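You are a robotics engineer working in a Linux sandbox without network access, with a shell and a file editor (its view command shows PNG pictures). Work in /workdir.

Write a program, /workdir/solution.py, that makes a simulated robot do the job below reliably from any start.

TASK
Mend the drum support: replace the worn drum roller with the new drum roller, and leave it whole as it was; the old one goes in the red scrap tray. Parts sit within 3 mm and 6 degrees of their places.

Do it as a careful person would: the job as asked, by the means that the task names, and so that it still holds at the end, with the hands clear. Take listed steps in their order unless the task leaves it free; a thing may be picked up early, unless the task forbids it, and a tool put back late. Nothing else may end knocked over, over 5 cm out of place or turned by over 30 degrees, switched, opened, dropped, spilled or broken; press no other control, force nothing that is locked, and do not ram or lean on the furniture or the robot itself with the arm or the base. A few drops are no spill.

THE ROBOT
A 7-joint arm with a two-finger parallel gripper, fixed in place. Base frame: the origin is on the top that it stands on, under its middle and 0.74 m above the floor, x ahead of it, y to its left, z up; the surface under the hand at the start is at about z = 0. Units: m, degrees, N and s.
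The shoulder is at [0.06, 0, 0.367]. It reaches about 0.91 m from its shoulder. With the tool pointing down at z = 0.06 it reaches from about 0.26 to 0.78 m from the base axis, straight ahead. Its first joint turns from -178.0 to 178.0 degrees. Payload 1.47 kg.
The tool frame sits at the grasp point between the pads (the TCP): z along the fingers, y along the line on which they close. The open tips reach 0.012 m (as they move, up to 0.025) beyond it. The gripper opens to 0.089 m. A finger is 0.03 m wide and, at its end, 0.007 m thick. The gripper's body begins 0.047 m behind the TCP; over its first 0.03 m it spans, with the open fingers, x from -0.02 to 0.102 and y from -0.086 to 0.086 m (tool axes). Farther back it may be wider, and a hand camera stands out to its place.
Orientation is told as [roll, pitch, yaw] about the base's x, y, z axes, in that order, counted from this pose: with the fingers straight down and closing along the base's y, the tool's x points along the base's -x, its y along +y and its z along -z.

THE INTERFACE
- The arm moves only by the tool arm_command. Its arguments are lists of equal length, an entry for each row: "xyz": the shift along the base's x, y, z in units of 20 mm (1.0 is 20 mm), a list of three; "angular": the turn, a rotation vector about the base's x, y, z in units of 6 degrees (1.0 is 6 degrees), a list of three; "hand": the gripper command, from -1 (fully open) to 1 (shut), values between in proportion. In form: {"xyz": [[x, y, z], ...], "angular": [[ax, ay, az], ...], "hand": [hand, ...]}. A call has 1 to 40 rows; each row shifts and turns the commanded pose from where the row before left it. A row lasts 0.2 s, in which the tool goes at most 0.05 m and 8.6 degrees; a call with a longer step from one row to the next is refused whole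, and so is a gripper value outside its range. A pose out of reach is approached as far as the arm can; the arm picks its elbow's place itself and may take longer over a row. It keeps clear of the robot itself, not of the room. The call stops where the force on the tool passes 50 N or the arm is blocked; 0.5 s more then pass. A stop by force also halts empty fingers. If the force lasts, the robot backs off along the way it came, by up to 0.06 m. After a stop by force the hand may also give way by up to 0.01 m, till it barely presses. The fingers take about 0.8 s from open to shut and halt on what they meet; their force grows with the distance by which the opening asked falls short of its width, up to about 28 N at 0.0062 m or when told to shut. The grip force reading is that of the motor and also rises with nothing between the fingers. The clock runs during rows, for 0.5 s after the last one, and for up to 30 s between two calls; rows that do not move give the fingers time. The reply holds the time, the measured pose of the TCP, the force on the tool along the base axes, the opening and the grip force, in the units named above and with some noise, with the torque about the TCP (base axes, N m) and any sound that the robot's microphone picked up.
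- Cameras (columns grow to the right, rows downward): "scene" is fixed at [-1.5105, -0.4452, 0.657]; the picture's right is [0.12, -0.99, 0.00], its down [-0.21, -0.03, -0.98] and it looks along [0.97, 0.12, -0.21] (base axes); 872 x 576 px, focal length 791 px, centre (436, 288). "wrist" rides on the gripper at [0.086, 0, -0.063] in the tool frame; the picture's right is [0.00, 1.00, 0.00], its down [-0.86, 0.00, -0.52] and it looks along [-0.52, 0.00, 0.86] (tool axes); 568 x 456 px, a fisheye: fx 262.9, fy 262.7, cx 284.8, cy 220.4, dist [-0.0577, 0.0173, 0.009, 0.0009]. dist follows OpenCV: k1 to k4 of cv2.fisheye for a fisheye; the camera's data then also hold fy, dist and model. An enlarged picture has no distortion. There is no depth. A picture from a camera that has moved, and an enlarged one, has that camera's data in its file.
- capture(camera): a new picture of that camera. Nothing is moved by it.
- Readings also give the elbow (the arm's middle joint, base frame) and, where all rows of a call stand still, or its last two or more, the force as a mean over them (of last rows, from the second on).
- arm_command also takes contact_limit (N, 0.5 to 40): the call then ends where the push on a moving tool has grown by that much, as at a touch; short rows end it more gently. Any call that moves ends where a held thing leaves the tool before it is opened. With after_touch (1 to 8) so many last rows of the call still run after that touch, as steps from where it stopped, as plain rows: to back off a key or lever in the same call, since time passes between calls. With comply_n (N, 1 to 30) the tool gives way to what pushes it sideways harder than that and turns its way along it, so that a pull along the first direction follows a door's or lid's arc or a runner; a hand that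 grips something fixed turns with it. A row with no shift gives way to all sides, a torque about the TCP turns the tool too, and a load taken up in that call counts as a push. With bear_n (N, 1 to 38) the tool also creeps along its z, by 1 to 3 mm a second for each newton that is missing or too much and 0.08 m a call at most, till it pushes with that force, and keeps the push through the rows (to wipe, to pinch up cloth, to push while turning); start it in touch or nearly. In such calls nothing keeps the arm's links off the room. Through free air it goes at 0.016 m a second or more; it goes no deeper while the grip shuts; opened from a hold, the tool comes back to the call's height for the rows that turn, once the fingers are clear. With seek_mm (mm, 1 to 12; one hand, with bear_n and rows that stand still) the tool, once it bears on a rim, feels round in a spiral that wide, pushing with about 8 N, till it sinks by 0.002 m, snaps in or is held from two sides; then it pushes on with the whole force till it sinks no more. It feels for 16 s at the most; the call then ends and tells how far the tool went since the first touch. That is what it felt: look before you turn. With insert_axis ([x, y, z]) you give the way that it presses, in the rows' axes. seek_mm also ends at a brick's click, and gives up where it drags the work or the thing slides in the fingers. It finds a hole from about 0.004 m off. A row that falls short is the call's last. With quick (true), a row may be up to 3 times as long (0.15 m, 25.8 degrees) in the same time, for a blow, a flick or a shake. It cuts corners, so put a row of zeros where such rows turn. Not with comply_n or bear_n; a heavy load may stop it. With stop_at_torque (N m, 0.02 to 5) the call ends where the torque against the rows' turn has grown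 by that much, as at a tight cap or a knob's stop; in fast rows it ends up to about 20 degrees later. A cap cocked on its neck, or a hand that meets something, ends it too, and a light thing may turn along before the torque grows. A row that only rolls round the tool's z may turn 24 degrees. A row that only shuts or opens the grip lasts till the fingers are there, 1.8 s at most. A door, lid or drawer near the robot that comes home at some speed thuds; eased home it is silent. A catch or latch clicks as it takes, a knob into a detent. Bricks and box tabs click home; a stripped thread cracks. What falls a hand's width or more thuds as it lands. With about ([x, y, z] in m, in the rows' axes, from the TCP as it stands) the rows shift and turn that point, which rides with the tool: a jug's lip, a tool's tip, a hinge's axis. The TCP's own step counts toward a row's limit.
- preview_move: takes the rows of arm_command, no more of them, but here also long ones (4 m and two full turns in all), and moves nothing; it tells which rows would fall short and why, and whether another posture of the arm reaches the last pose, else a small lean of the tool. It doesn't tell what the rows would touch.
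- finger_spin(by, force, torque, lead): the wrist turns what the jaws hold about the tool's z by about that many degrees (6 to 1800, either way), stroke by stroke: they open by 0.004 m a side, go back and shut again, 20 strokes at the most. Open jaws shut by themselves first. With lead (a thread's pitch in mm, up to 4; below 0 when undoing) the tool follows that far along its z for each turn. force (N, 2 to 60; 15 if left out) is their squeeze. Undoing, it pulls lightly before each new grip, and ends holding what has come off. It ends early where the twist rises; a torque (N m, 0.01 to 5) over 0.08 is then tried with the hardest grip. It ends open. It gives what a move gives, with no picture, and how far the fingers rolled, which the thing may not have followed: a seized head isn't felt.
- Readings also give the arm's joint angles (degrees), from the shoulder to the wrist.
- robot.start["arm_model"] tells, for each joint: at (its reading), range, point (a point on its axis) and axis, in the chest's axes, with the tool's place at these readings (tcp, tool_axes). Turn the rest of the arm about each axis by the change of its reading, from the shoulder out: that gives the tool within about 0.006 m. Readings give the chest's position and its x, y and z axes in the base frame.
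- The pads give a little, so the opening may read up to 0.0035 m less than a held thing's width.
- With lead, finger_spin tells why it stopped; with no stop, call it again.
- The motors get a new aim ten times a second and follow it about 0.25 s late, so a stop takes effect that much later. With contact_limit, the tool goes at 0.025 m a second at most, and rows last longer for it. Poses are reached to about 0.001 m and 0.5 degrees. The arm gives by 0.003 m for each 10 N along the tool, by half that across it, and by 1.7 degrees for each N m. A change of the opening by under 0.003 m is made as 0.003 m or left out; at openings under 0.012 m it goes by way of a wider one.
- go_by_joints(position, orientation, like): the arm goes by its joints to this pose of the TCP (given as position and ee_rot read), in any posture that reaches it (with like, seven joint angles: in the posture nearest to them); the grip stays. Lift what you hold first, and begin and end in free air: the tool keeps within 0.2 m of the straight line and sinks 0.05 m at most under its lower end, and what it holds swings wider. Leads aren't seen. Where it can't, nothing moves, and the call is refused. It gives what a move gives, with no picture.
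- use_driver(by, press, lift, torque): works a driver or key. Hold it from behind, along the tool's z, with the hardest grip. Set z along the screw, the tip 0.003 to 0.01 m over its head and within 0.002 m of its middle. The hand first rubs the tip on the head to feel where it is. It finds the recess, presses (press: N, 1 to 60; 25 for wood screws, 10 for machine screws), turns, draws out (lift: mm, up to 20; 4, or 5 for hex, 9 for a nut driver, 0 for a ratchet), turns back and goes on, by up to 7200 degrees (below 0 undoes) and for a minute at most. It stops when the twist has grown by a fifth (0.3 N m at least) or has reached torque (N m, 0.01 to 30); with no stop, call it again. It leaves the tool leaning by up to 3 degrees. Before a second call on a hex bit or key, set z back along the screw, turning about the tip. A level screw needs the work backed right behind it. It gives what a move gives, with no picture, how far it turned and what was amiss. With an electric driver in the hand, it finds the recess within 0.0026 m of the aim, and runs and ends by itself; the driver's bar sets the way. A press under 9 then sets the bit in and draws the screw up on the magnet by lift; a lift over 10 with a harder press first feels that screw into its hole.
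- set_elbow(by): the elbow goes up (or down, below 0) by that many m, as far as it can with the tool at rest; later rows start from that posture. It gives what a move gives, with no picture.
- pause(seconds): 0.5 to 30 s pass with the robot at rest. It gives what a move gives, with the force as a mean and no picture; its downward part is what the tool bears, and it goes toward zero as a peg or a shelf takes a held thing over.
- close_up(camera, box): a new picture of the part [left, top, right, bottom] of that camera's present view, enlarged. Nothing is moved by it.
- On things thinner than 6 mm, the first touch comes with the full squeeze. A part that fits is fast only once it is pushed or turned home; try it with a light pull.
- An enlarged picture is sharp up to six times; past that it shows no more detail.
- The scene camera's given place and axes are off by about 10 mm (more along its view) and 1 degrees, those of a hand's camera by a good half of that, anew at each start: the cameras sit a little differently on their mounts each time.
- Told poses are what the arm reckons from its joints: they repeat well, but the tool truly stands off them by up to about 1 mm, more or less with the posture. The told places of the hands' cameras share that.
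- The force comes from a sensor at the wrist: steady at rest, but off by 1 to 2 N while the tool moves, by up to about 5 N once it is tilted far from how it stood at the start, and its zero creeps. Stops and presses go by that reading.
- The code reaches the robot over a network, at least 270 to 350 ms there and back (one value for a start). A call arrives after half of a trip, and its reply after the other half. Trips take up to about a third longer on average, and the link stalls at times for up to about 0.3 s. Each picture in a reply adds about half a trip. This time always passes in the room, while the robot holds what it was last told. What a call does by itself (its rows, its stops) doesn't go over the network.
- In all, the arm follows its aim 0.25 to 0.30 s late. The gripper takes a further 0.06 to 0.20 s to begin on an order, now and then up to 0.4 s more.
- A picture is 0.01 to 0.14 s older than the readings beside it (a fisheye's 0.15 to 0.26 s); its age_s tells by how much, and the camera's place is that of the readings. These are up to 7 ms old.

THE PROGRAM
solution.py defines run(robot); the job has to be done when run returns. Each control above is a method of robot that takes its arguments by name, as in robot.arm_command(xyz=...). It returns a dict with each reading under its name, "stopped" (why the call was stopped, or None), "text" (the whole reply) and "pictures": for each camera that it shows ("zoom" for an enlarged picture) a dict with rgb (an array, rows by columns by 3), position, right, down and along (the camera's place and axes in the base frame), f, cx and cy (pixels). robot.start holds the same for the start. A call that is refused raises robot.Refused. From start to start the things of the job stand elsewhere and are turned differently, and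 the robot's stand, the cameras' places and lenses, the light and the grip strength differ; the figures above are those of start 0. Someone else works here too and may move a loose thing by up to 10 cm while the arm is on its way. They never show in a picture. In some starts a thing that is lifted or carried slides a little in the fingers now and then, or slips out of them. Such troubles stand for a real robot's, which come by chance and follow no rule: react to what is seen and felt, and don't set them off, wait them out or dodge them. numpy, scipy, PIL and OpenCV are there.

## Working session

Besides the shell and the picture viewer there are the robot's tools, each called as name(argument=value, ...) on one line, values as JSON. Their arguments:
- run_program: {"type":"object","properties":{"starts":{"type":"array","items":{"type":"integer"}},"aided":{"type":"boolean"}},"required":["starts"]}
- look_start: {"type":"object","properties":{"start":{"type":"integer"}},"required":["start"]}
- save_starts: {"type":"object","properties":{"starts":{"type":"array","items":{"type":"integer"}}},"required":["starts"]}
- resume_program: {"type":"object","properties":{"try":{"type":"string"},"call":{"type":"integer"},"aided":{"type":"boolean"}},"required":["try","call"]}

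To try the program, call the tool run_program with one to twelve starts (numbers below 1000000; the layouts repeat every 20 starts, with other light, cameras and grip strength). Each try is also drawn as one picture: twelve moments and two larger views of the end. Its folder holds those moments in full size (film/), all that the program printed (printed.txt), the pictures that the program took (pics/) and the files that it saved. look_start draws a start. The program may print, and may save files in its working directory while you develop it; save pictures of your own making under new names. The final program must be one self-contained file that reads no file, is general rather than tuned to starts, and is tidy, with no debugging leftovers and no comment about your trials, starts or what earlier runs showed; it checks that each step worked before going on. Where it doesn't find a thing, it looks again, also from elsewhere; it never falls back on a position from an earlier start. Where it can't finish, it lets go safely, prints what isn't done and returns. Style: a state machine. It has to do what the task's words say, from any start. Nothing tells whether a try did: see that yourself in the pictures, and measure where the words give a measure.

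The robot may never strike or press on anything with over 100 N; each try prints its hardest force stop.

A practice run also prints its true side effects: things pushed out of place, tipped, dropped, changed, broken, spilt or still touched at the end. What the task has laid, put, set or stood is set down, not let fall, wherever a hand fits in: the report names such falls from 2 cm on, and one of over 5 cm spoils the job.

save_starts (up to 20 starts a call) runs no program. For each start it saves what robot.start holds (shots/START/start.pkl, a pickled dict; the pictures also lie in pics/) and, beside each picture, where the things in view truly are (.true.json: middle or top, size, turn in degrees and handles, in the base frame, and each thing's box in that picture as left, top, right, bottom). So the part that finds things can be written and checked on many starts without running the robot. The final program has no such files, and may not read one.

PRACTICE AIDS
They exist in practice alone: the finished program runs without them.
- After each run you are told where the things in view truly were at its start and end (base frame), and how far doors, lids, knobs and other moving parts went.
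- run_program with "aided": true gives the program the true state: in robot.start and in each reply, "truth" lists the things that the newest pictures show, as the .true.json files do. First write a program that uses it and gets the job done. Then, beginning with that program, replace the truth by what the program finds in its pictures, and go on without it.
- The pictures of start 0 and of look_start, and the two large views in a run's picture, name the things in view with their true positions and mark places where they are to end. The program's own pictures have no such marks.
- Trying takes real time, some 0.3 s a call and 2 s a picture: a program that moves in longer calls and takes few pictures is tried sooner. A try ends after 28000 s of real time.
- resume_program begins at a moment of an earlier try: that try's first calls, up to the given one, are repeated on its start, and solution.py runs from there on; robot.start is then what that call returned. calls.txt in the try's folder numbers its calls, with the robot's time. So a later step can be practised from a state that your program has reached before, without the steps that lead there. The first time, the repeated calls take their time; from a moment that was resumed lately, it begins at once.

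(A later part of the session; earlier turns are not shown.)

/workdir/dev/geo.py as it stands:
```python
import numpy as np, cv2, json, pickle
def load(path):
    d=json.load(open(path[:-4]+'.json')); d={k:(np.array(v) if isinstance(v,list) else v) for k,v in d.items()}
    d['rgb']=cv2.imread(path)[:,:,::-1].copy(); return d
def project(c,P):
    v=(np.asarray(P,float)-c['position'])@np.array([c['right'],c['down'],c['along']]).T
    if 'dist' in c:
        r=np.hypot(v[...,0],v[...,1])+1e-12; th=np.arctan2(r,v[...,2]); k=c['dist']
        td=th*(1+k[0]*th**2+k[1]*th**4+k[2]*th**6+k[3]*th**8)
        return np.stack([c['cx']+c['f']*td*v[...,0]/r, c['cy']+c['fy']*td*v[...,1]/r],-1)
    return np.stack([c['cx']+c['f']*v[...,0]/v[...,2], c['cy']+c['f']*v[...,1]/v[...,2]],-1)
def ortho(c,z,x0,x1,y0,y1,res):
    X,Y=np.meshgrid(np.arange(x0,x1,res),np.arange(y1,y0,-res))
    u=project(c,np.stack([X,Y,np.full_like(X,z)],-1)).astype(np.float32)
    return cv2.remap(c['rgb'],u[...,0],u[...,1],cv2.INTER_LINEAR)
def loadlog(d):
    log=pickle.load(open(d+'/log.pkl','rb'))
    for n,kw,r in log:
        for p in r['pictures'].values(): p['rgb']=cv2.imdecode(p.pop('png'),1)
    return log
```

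View /tmp/a.png

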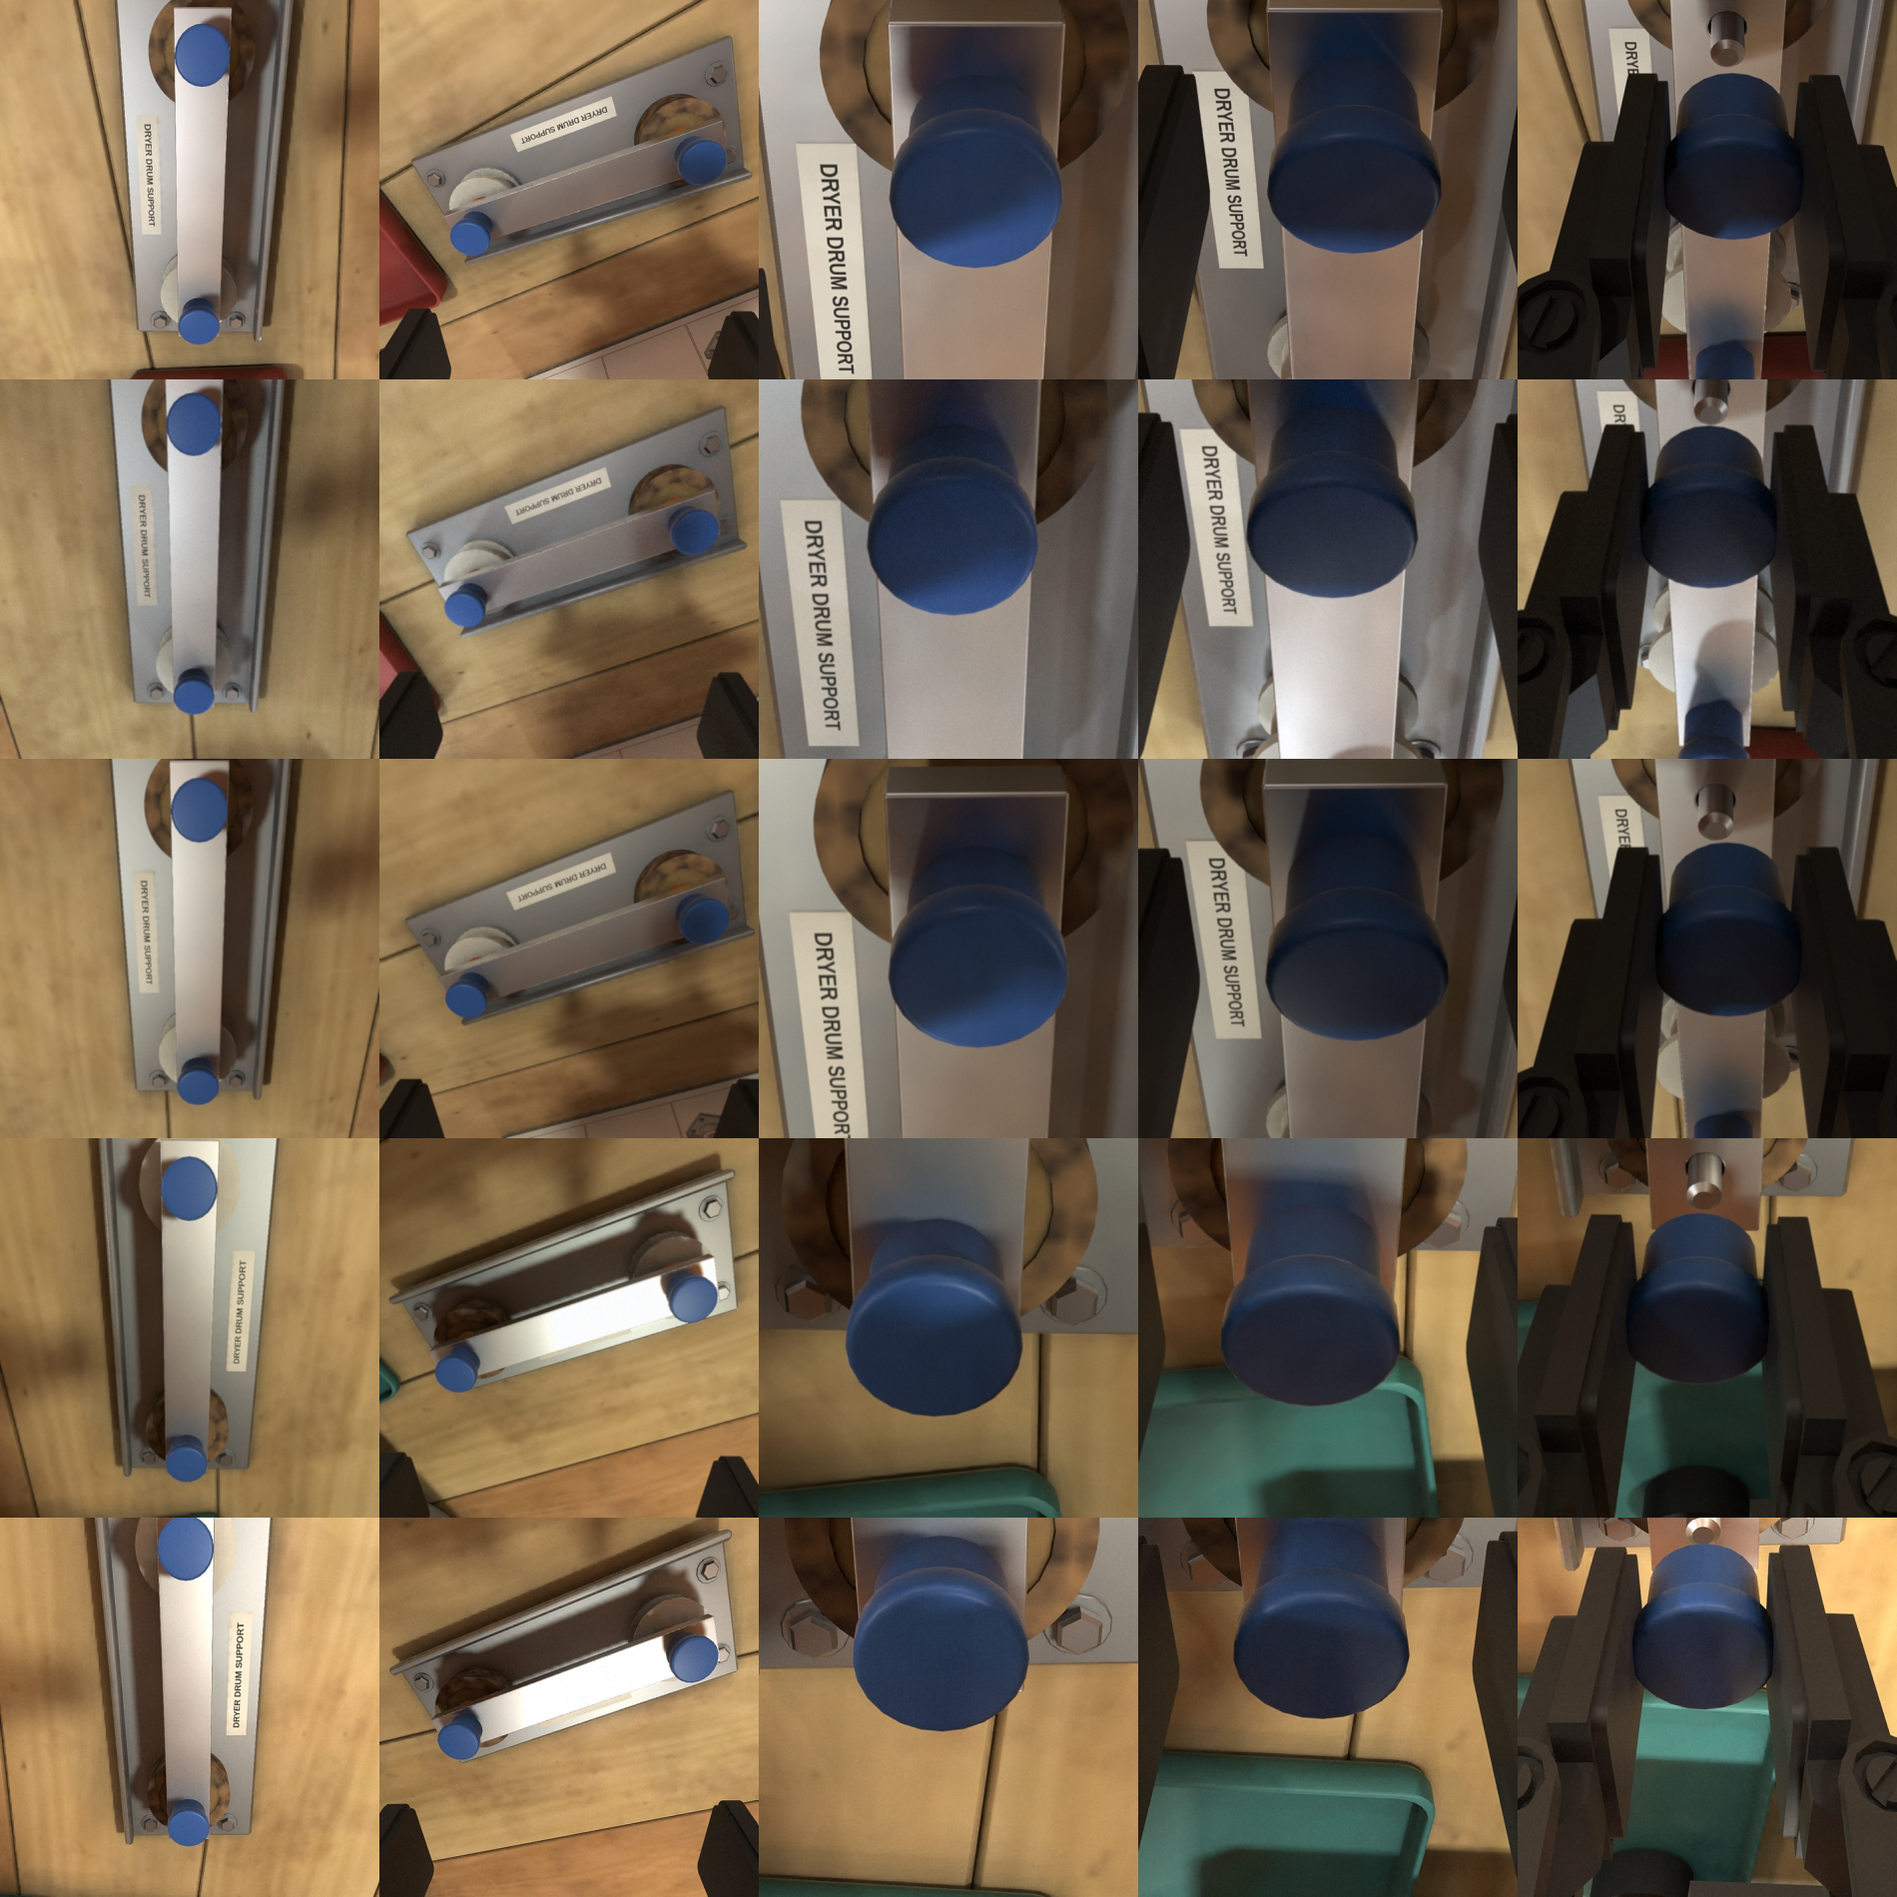

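```bash
cd /workdir; cat > dev/vis.py <<'EOF'
import numpy as np, cv2
from scipy.optimize import least_squares
from scipy.spatial.transform import Rotation
UP=np.array([0.,0,1])
DOWNWARD = np.diag([-1.0, 1.0, -1.0])
def unit(v): return v/np.linalg.norm(v,axis=-1,keepdims=True)
def turn(rotvec): return Rotation.from_rotvec(rotvec).as_matrix()
def rot_of(ee): return Rotation.from_euler('xyz', ee, degrees=True).as_matrix() @ DOWNWARD

class View:
    def __init__(self, picture, tool_axes, mount=np.zeros(6)):
        self.picture, self.tool_axes = picture, tool_axes
        self.rgb = cv2.GaussianBlur(picture["rgb"].astype(np.float32), (0, 0), 0.8)
        self.centre = np.array([picture["cx"], picture["cy"]])
        self.focal = np.array([picture["f"], picture.get("fy", picture["f"])])
        self.dist = picture.get("dist")
        self.remount(mount)
    def remount(self, mount):
        told = np.column_stack([self.picture[k] for k in ("right", "down", "along")])
        self.axes = turn(self.tool_axes @ mount[3:]) @ told
        self.origin = self.picture["position"] + self.tool_axes @ mount[:3]
    def _bend(self, angle):
        return angle * np.polyval([*self.dist[::-1], 1.0], angle ** 2)
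    def project(self, points):
        v = (np.asarray(points, float) - self.origin) @ self.axes
        if self.dist is None:
            return self.centre + self.focal * v[..., :2] / np.maximum(v[..., 2:], 1e-6)
        off = np.linalg.norm(v[..., :2], axis=-1, keepdims=True) + 1e-12
        return self.centre + self.focal * v[..., :2] / off * self._bend(np.arctan2(off, v[..., 2:]))
    def rays(self, pixels):
        q = (np.asarray(pixels, float) - self.centre) / self.focal
        off = np.linalg.norm(q, axis=-1, keepdims=True) + 1e-12
        angles = np.linspace(0, 1.5, 600)
        angle = np.arctan(off) if self.dist is None else np.interp(off, self._bend(angles), angles)
        return np.concatenate([q / off * np.sin(angle), np.cos(angle)], -1) @ self.axes.T
    def on_level(self, pixels, z):
        rays = self.rays(pixels)
        return self.origin + rays * (z - self.origin[2]) / np.minimum(rays[..., 2:], -1e-3)
    def colours(self, pixels):
        p = pixels.astype(np.float32)
        return cv2.remap(self.rgb, p[..., 0], p[..., 1], cv2.INTER_LINEAR, borderMode=cv2.BORDER_REPLICATE)
    def shows(self, pixels, margin=3):
        return np.all((pixels > margin) & (pixels < np.array(self.rgb.shape[1::-1]) - 1 - margin), -1)

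def ring(r,z,n=48,at=(0,0)):
    a=np.arange(n)*2*np.pi/n
    c,s=np.cos(a),np.sin(a)
    return np.stack([np.column_stack([at[0]+r*c,at[1]+r*s,np.full(n,z)]),np.column_stack([-s,c,0*a])],1)
def line(p,q,n):
    p,q=np.array(p,float),np.array(q,float)
    return np.stack([p+np.linspace(0.04,0.96,n)[:,None]*(q-p),np.tile(unit(q-p),(n,1))],1)
def placed(edges,R,t):
    e=edges@R.T; e[:,0]+=t; return e
def outline(view,profile,R,t,n=72):
    e=np.concatenate([ring(r,z,n) for r,z in profile])
    px=view.project(e[:,0]@R.T+t)
    idx=cv2.convexHull(px.astype(np.float32),returnPoints=False)[:,0]
    return e[idx]
def match(view,edges,reach):
    """edges in world; reach in m"""
    px=view.project(edges[:,0]); tang=unit(view.project(edges[:,0]+1e-4*edges[:,1])-px)
    normal=tang[:,::-1]*[1,-1]
    scale=view.focal[0]/np.linalg.norm(edges[:,0]-view.origin,axis=1)
    w=max(2.5,reach*np.median(scale)); steps=np.arange(-np.ceil(w)-1,np.ceil(w)+1.1,0.5)
    lines=px[:,None]+steps[None,:,None]*normal[:,None]
    c=sum(view.colours(lines+k*tang[:,None]) for k in (-1.5,0,1.5))/3
    c=np.sqrt(c+10)
    g=np.linalg.norm(c[:,2:]-c[:,:-2],axis=-1); steps=steps[1:-1]
    peak=(g[:,1:-1]>=g[:,2:])&(g[:,1:-1]>=g[:,:-2])
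    k=np.argmax(peak*g[:,1:-1]*np.exp(-0.5*(steps[1:-1]/w)**2),1)+1
    i=np.arange(len(px)); a,b,c=g[i,k-1],g[i,k],g[i,k+1]
    d=steps[k]+0.25*np.clip((a-c)/np.minimum(a-2*b+c,-1e-6),-2,2)
    weight=np.clip(b/0.5,0,1)*view.shows(px,w+2)*peak[i,k-1]
    return px+d[:,None]*normal,normal,weight,scale
def fit(view,model,pose_of,x0,sigma,reaches=(0.003,0.0015,0.0006)):
    x0=np.array(x0,float); sigma=np.array(sigma,float); u=np.zeros(len(x0))
    for reach in reaches:
        R,t=pose_of(x0+u*sigma); edges=model(view,R,t)
        target,normal,weight,scale=match(view,placed(edges,R,t),reach)
        def miss(u):
            R,t=pose_of(x0+u*sigma)
            return np.sum((view.project(edges[:,0]@R.T+t)-target)*normal,1)/scale
        s=max(reach/4,0.4/np.median(scale))
        def res(u):
            m=miss(u)/s
            return np.concatenate([weight*np.sign(m)*np.sqrt(np.log1p(m*m)),u*0.5])
        u=least_squares(res,u,max_nfev=25).x
    m=miss(u)
    good=np.mean(weight*(np.abs(m*scale)<np.maximum(0.0003*scale,0.8)))
    return x0+u*sigma,good,(edges,m,weight,target)
EOF
cat > /tmp/t1.py <<'EOF'
import sys; sys.path.insert(0,'/workdir/dev')
from geo import loadlog
from vis import *
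import pickle
def views(log,tags):
    out=[]
    for n,kw,r in log:
        if 'ee_rot' in r: R=rot_of(r['ee_rot']); last=r
        if r.get('tag') in tags and 'zoom' in r['pictures']:
            v=View(r['pictures']['zoom'],R); v.tag=r['tag']; v.rep=last; out.append(v)
    return out
log=loadlog('/workdir/runs/007_start13')
vs=views(log,('held','down'))
ims=[]
for v in vs:
    ims.append(cv2.resize(np.clip(v.picture['rgb'][60:420,120:450,::-1]*1.8,0,255).astype(np.uint8),None,fx=2.5,fy=2.5,interpolation=cv2.INTER_CUBIC))
b=cv2.imread('/workdir/runs/003_start0/pics/012_zoom.png')[150:270,385:495]
b=cv2.resize(b,ims[0].shape[1::-1],interpolation=cv2.INTER_CUBIC)
cv2.imwrite('/tmp/a.png',np.vstack([np.hstack(ims[:2]),np.hstack([ims[3],b])]))
EOF
python3 /tmp/t1.py
```

```text
(no output)
```

View /tmp/a.png

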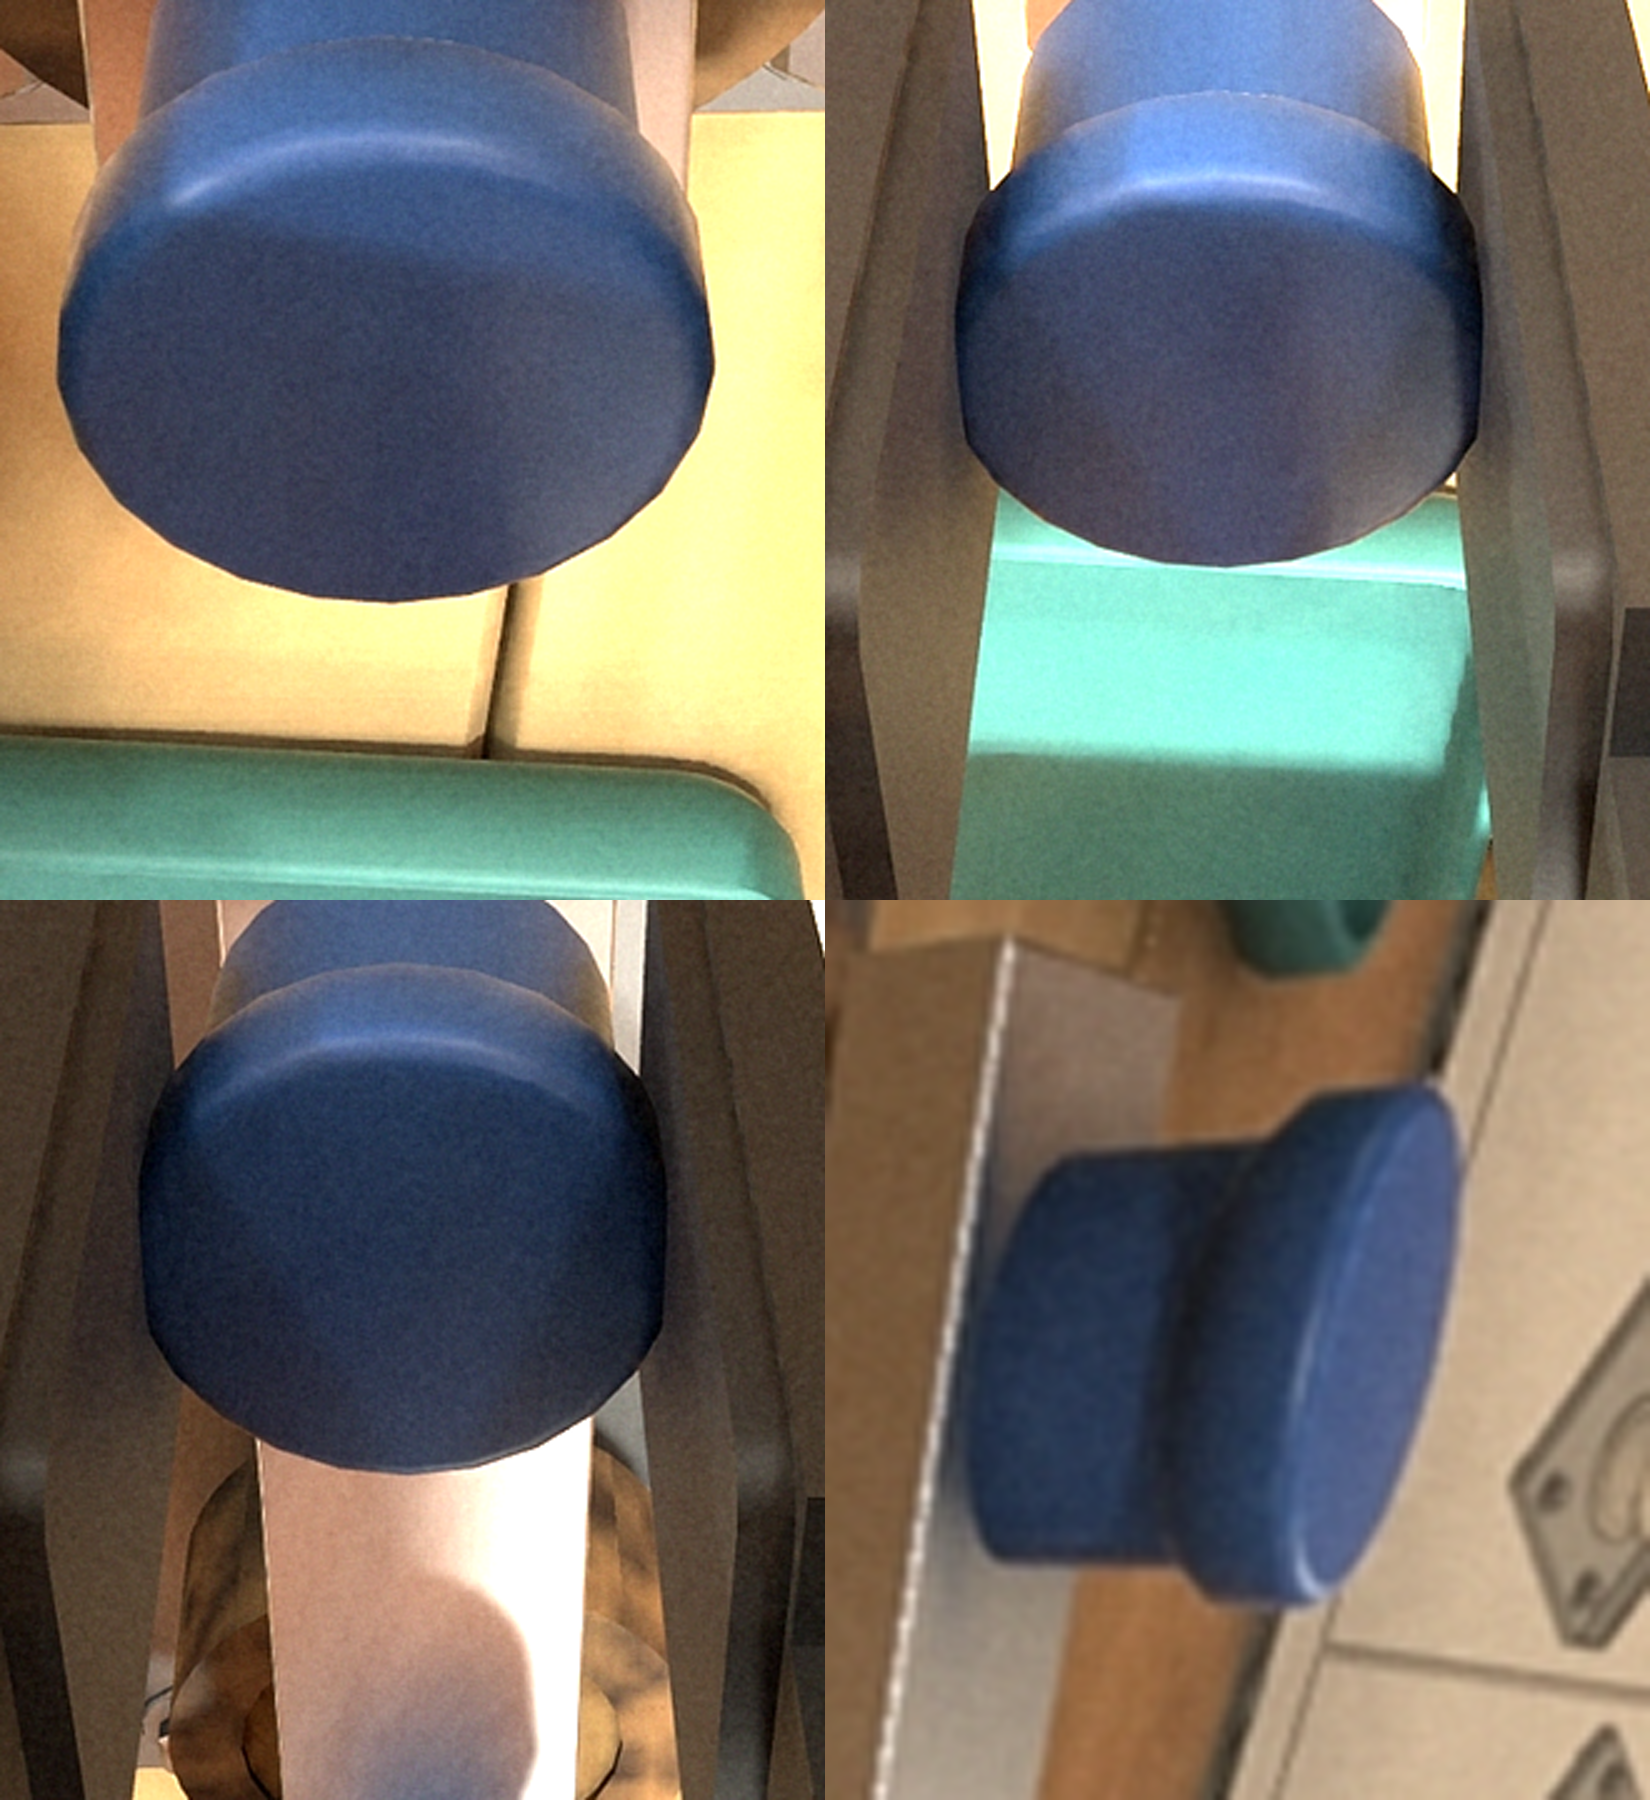

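```bash
cd /workdir; cat >> dev/vis.py <<'EOF'
def blue(rgb):
    r,g,b=np.moveaxis(rgb+4.0,-1,0)
    return (b>1.55*r)&(b>1.22*g)
def blobs(view,mask,z,across):
    n,lab,stats,cen=cv2.connectedComponentsWithStats(cv2.morphologyEx(mask.astype(np.uint8),cv2.MORPH_OPEN,np.ones((3,3))))
    out=[]
    for i in range(1,n):
        p=view.on_level(cen[i],z); size=np.sqrt(stats[i,4]*4/np.pi)*np.linalg.norm(p-view.origin)/view.focal[0]
        if across[0]<size<across[1]: out.append(p)
    return out
def slide(view,edges,span,step):
    g=np.arange(-span,span+step/2,step); shifts=np.stack(np.meshgrid(g,g,[0.]),-1).reshape(-1,3)
    px0=view.project(edges[:,0]); normal=unit(view.project(edges[:,0]+1e-4*edges[:,1])-px0)[:,::-1]*[1,-1]
    w=max(1.2,0.8*step*view.focal[0]/np.linalg.norm(edges[0,0]-view.origin))
    px=view.project(edges[None,:,0]+shifts[:,None])
    c=np.linalg.norm(np.sqrt(view.colours(px+w*normal)+10)-np.sqrt(view.colours(px-w*normal)+10),axis=-1)
    score=np.mean(np.tanh(c/2.5)*view.shows(px),1)
    k=np.argmax(score); return shifts[k],score[k]
EOF
cat > /tmp/t2.py <<'EOF'
exec(open('/tmp/t1.py').read().split("log=loadlog")[0])
HEAD=[(0.0129,0.014),(0.0129,0.019),(0.0119,0.020)]
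I=np.eye(3)
def draw(v,R,t,info):
    im=v.picture['rgb'][:,:,::-1].copy(); e,m,w,tg=info
    for p,q in zip(v.project(e[:,0]@R.T+t),tg):
        cv2.circle(im,tuple(np.round(p*16).astype(int)),12,(0,255,0),-1,cv2.LINE_AA,4); cv2.circle(im,tuple(np.round(q*16).astype(int)),10,(0,0,255),-1,cv2.LINE_AA,4)
    return im
def cap_in(v,P):
    model=lambda view,R,t: outline(view,HEAD,R,t)
    t=np.array([*P[:2],0.063]); s,sc=slide(v,placed(model(v,I,t),I,t),0.006,0.0006)
    x,good,info=fit(v,model,lambda x:(I,x),t+s,[0.003]*3,(0.0015,0.0006))
    return x,good,info
res={}
for s in (1,2,3,4,5,6,7,9,11,13):
    log=loadlog(f'/workdir/runs/007_start{s}')
    T=log[0][2]['truth']; C=[np.array([t for t in T if t['name']==n][0]['centre']) for n in ('worn drum roller','idler pulley')]
    vs=views(log,('cal','hover','down'))[:6]
    obs=[]
    for i,v in enumerate(vs):
        bl=blobs(v,blue(v.rgb),0.078,(0.018,0.045))
        for k in range(2):
            near=[b for b in bl if np.linalg.norm(b[:2]-C[k][:2])<0.02]
            if not near or (i>3 and k==1): continue
            x,good,info=cap_in(v,near[0]); top=x+[0,0,0.0185]
            obs.append((v,k,v.project(top),np.linalg.norm(top-v.origin),good))
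    def resid(x,use):
        r=[]
        for v,k,px,rng,good in use:
            v.remount(x[:6]); P=np.array([*x[6+2*k:8+2*k],x[10]]); d=np.linalg.norm(P-v.origin)
            r+=[*((v.project(P)-px)*d/v.focal[0]/0.0002),(d-rng)/(0.015*d)]
        return np.array(r+list(x[:3]/0.005)+list(x[3:6]/0.01)+[(x[10]-0.0815)/0.0005,(np.linalg.norm(x[6:8]-x[8:10])-0.15)/0.0003])
    use=[o for o in obs if o[0].tag=='cal']
    x=least_squares(resid,np.r_[np.zeros(6),C[0][:2],C[1][:2],0.0815],args=(use,),x_scale=1e-3).x
    r=resid(x,obs)[:-8].reshape(-1,3)
    print(s,'mount',np.round(x[:3]*1000,1),np.round(np.degrees(x[3:6]),2),'errA',np.round((x[6:8]-C[0][:2])*1000,1),'errB',np.round((x[8:10]-C[1][:2])*1000,1),'z',round(x[10],4),'L',round(np.linalg.norm(x[6:8]-x[8:10]),4))
    print('   u',np.round(r[:,0]*0.2,2)); print('   v',np.round(r[:,1]*0.2,2)); print('   r%',np.round(r[:,2]*1.5,1)); print('   good',np.round([o[4] for o in obs],2))
    res[s]=x
pickle.dump(res,open('/tmp/cal.pkl','wb'))
EOF
python3 /tmp/t2.py
```

```text
1 mount [-2.6 -3.4 -1.3] [0.48 0.37 0.04] errA [0.1 0. ] errB [ 0.7 -0.2] z 0.0815 L 0.1499
   u [-0.04 -0.06  0.36 -0.08 -0.13  0.1  -0.03 -0.14  0.35]
   v [ 0.08  0.19 -0.06  0.   -0.11 -0.22  0.36 -0.26  0.11]
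   r% [-0.4  0.1  0.3 -0.4 -0.2 -0.5 -0.4 -1.   0. ]
   good [0.94 0.88 0.84 0.76 0.91 0.71 0.96 0.81 0.96]
2 mount [-4.9  0.6 -4.7] [ 0.61 -0.11 -0.06] errA [-0.1  0. ] errB [ 0.2 -0.5] z 0.0815 L 0.15
   u [-0.05 -0.09  0.17 -0.02 -0.06  0.09 -0.04 -0.   -0.31]
   v [ 0.01  0.15  0.06 -0.06 -0.03 -0.11  0.18 -0.22 -0.18]
   r% [-0.7 -0.4  0.6 -0.3 -0.1 -2.  -0.8 -2.4  0.2]
   good [0.9  0.85 0.81 0.81 0.86 0.73 0.93 0.76 0.94]
3 mount [-3.2  0.3  3.8] [0.06 0.44 0.02] errA [0.3 0.7] errB [ 0.1 -0.4] z 0.0815 L 0.1501
   u [ 0.17  0.12 -0.4   0.05 -0.23  0.02  0.26  0.01  0.  ]
   v [-0.06 -0.   -0.21  0.03  0.16  0.24 -0.04 -0.14 -0.24]
   r% [-0.5 -1.2 -2.4 -0.5 -0.1 -1.1 -0.5 -0.1  0.1]
   good [0.9  0.72 0.77 0.67 0.86 0.76 0.92 0.75 0.96]
4 mount [-1.2 -2.7  4.7] [ 0.33 -0.28  0.09] errA [ 1.1 -0.1] errB [ 1.1 -0.6] z 0.0815 L 0.1502
   u [ 0.11 -0.05 -0.36  0.21 -0.17  0.08  0.1   0.09 -0.21]
   v [-0.06  0.07 -0.11 -0.02  0.03  0.21 -0.01 -0.1  -0.36]
   r% [-0.6 -0.2 -2.9 -1.9 -0.  -1.3 -0.8 -2.4  0.3]
   good [0.93 0.81 0.74 0.68 0.91 0.7  0.96 0.76 0.92]
5 mount [-4.2 -5.5  6.7] [0.58 0.3  0.11] errA [ 0.3 -0.8] errB [1.3 0.8] z 0.0816 L 0.1503
   u [-0.03 -0.04  0.06  0.02 -0.09  0.05  0.07 -0.05]
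   v [ 0.02  0.01  0.06 -0.1   0.09 -0.19 -0.06  0.17]
   r% [-1.9 -0.7 -1.1 -1.3 -1.9 -3.1 -2.  -0.5]
   good [0.68 1.   0.68 0.69 0.65 0.77 0.73 0.97]
6 mount [-4.  -2.4 11.4] [ 0.03 -0.38  0.08] errA [ 0.7 -0.6] errB [0.5 0.2] z 0.0816 L 0.1505
   u [ 0.11  0.02 -0.22  0.29  0.24 -0.35 -0.01 -0.09  0.51  0.59]
   v [-0.2   0.13 -0.58  0.51 -0.46  0.36  0.24  0.02  0.21 -0.41]
   r% [-0.6 -0.1 -6.  -0.8 -8.9 -0.1 -0.7 -0.5 -0.3 -7.9]
   good [0.94 0.84 0.36 0.91 0.64 0.9  0.96 0.74 0.77 0.46]
7 mount [ 2.9  3.2 -4.3] [-0.07  0.1  -0.07] errA [1.6 0.4] errB [0.9 1.2] z 0.0815 L 0.1499
   u [-0.15  0.05 -0.07 -0.05  0.02  0.08  0.02  0.12  0.3   0.59]
   v [-0.07  0.07  0.08  0.06 -0.08  0.29 -0.05 -0.28 -0.13 -0.24]
   r% [-0.   0.   0.3  0.   0.3 -0.2 -0.  -0.9 -0.1  0.5]
   good [0.92 0.82 0.86 0.82 0.96 0.93 0.96 0.73 0.9  0.92]
9 mount [-2.4  1.7  2.9] [ 0.3  -0.15 -0.04] errA [-0.4  1.2] errB [-0.6 -0.7] z 0.0815 L 0.15
   u [-0.02 -0.06 -0.09  0.15 -0.01  0.11 -0.01 -0.08 -0.67]
   v [ 0.15 -0.02  0.18 -0.01  0.08 -0.11 -0.36  0.08 -0.01]
   r% [-0.  -0.5 -1.1 -0.4  0.1 -3.2 -1.7 -0.6  0.1]
   good [0.78 0.96 0.76 0.87 0.74 0.82 0.71 0.97 0.91]
11 mount [-1.6  8.3  9.9] [ 0.5  -0.21 -0.19] errA [0.1 0. ] errB [-0.1  0.1] z 0.0816 L 0.1501
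   u [ 0.12  0.06 -0.16 -0.03 -0.07 -0.14  0.16  0.07  0.09 -1.19]
   v [-0.07  0.13 -0.23  0.08  0.03  0.14  0.09 -0.17 -1.22 -0.89]
   r% [ -0.7  -0.4  -2.7  -0.6  -0.7  -0.9  -0.7  -1.6 -12.6 -13.8]
   good [1.   0.89 0.79 0.86 0.77 0.74 0.91 0.79 0.52 0.43]
13 mount [-9.5  0.3 -3.1] [-0.41 -0.01 -0.01] errA [ 0.8 -0.1] errB [0.8 0.8] z 0.0815 L 0.15
   u [ 0.05  0.09 -0.11  0.06 -0.08 -0.04  0.03 -0.    0.34]
   v [ 0.04 -0.01  0.01 -0.08 -0.02  0.02 -0.07  0.1  -0.3 ]
   r% [ 0.1 -0.2 -0.2 -0.   0.5  0.4 -0.7 -0.3  0.3]
   good [0.85 0.78 0.8  0.95 0.83 0.84 0.73 0.92 0.91]
```

```bash
cd /workdir; ls; ls dev runs; wc -l dev/*.py solution.py; cat dev/base.py dev/rec.py dev/geo.py
```

```text
dev
pics
runs
shots
solution.py
start0
dev:
base.py
geo.py
rec.py
sheet.py
vis.py

runs:
002_start0
003_start0
004_start0
005_start0
006_start0
007_start1
007_start11
007_start13
007_start2
007_start3
007_start4
007_start5
007_start6
007_start7
007_start9
   49 dev/base.py
   20 dev/geo.py
   17 dev/rec.py
   11 dev/sheet.py
  108 dev/vis.py
  103 solution.py
  308 total
import numpy as np, cv2, pickle, json
from scipy.spatial.transform import Rotation as Rot
R0 = np.diag([-1.,1,-1])
def rot_of(ee): return Rot.from_euler('xyz', ee, degrees=True).as_matrix() @ R0
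def ee_of(R): return Rot.from_matrix(R @ R0.T).as_euler('xyz', degrees=True)
def Rz(d): return Rot.from_euler('z', d, degrees=True).as_matrix()
def Ry(d): return Rot.from_euler('y', d, degrees=True).as_matrix()
def Rx(d): return Rot.from_euler('x', d, degrees=True).as_matrix()
class Arm:
    def __init__(s, robot):
        s.r = robot; s.hand=hand_for(robot.start['finger_gap']); s.upd(robot.start); s.cp=s.p.copy(); s.cR=s.R.copy()
    def upd(s, rep):
        s.last = rep; s.p = np.array(rep['position'],float); s.R = rot_of(rep['ee_rot']); return rep
    def joints(s,p,R,like):
        rep=s.upd(s.r.go_by_joints(position=[float(v) for v in p],orientation=[float(v) for v in ee_of(R)],like=[float(v) for v in like])); s.cp=np.array(p,float); s.cR=R; return rep
    def move(s, p, R=None, step=0.04, astep=8, still=0, **kw):
        R = s.cR if R is None else R
        p=np.array(p,float); d = p-s.cp; w = Rot.from_matrix(R @ s.cR.T).as_rotvec(degrees=True)
        n = int(min(40-still,max(1,np.ceil(np.linalg.norm(d)/step), np.ceil(np.linalg.norm(w)/astep))))
        rep = s.upd(s.r.arm_command(xyz=[list(d/n/0.02)]*n+[[0,0,0]]*still, angular=[list(w/n/6)]*n+[[0,0,0]]*still, hand=[s.hand]*(n+still), **kw))
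        if rep['stopped'] or 'bear_n' in kw or np.linalg.norm(s.p-p)>0.012:
            if 'contact_limit' in kw and np.linalg.norm(d)>0:
                u=d/np.linalg.norm(d); s.cp=s.cp+u*((s.p-s.cp)@u)
            else: s.cp=s.p.copy()
            s.cR=R
        else: s.cp=p; s.cR=R
        return rep
    def grip(s,h,n=1):
        s.hand=h
        return s.upd(s.r.arm_command(xyz=[[0,0,0]]*n, angular=[[0,0,0]]*n, hand=[h]*n))
def thing(rep,name):
    return [t for t in rep['truth'] if t['name']==name]
def hand_for(gap): return float(np.clip(1-2*gap/0.0887,-1,1))
def tip(gap):
    y=0.035465-(0.0887-gap)/2
    return 0.012+np.sqrt(0.055**2-y*y)-0.04204
def brief(rep,tag=''):
    print(tag, rep['clock'], rep['position'], rep['ee_rot'],'F',rep['wrist_force'],'M',rep['moment'],'gap',rep['finger_gap'],rep['finger_force'],rep['joint angles'],'STOP' if rep['stopped'] else '',[l for l in rep['text'].split('\n') if l.split(':')[0] not in ('clock','position','ee_rot','wrist_force','moment','finger_gap','finger_force','joint angles','elbow','chest position','chest axes',"joints allow a turn about the tool's z of")])
def fish(cam,P):
    d=np.array(P)-cam['position']; v=np.array([d@cam['right'],d@cam['down'],d@cam['along']])
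    r=np.hypot(v[0],v[1]); th=np.arctan2(r,v[2]); k=cam['dist']
    td=th*(1+k[0]*th**2+k[1]*th**4+k[2]*th**6+k[3]*th**8)
    return np.array([cam['cx']+cam['f']*td*v[0]/r, cam['cy']+cam['fy']*td*v[1]/r])
def zoom(a,P,half=50):
    w=a.r.start['pictures']['wrist']; R_s=rot_of(a.r.start['ee_rot']); T=a.R@R_s.T
    cam=dict(w); cam['position']=a.p+T@(w['position']-np.array(a.r.start['position']))
    for k in ('right','down','along'): cam[k]=T@w[k]
    u=fish(cam,P)
    return a.r.close_up(camera='wrist',box=[float(u[0]-half),float(u[1]-half),float(u[0]+half),float(u[1]+half)])
class Recorder:
    """Development only: keeps every call and reply."""
    def __init__(s, robot):
        s._r=robot; s.start=robot.start; s.Refused=robot.Refused; s.log=[('start',{},s._pack(robot.start))]; s.tag=None
    def _pack(s,rep):
        d={k:v for k,v in rep.items() if k!='pictures'}; d['pictures']={}
        for k,p in rep.get('pictures',{}).items():
            q={a:b for a,b in p.items() if a!='rgb'}; q['png']=cv2.imencode('.png',p['rgb'])[1]; d['pictures'][k]=q
        return d
    def __getattr__(s,name):
        f=getattr(s._r,name)
        def call(**kw):
            rep=f(**kw); d=s._pack(rep); d['tag']=s.tag; s.log.append((name,kw,d)); return rep
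        return call
    def save(s):
        import pickle
        pickle.dump(s.log,open('log.pkl','wb'))
import numpy as np, cv2, json, pickle
def load(path):
    d=json.load(open(path[:-4]+'.json')); d={k:(np.array(v) if isinstance(v,list) else v) for k,v in d.items()}
    d['rgb']=cv2.imread(path)[:,:,::-1].copy(); return d
def project(c,P):
    v=(np.asarray(P,float)-c['position'])@np.array([c['right'],c['down'],c['along']]).T
    if 'dist' in c:
        r=np.hypot(v[...,0],v[...,1])+1e-12; th=np.arctan2(r,v[...,2]); k=c['dist']
        td=th*(1+k[0]*th**2+k[1]*th**4+k[2]*th**6+k[3]*th**8)
        return np.stack([c['cx']+c['f']*td*v[...,0]/r, c['cy']+c['fy']*td*v[...,1]/r],-1)
    return np.stack([c['cx']+c['f']*v[...,0]/v[...,2], c['cy']+c['f']*v[...,1]/v[...,2]],-1)
def ortho(c,z,x0,x1,y0,y1,res):
    X,Y=np.meshgrid(np.arange(x0,x1,res),np.arange(y1,y0,-res))
    u=project(c,np.stack([X,Y,np.full_like(X,z)],-1)).astype(np.float32)
    return cv2.remap(c['rgb'],u[...,0],u[...,1],cv2.INTER_LINEAR)
def loadlog(d):
    log=pickle.load(open(d+'/log.pkl','rb'))
    for n,kw,r in log:
        for p in r['pictures'].values(): p['rgb']=cv2.imdecode(p.pop('png'),1)
    return log
```

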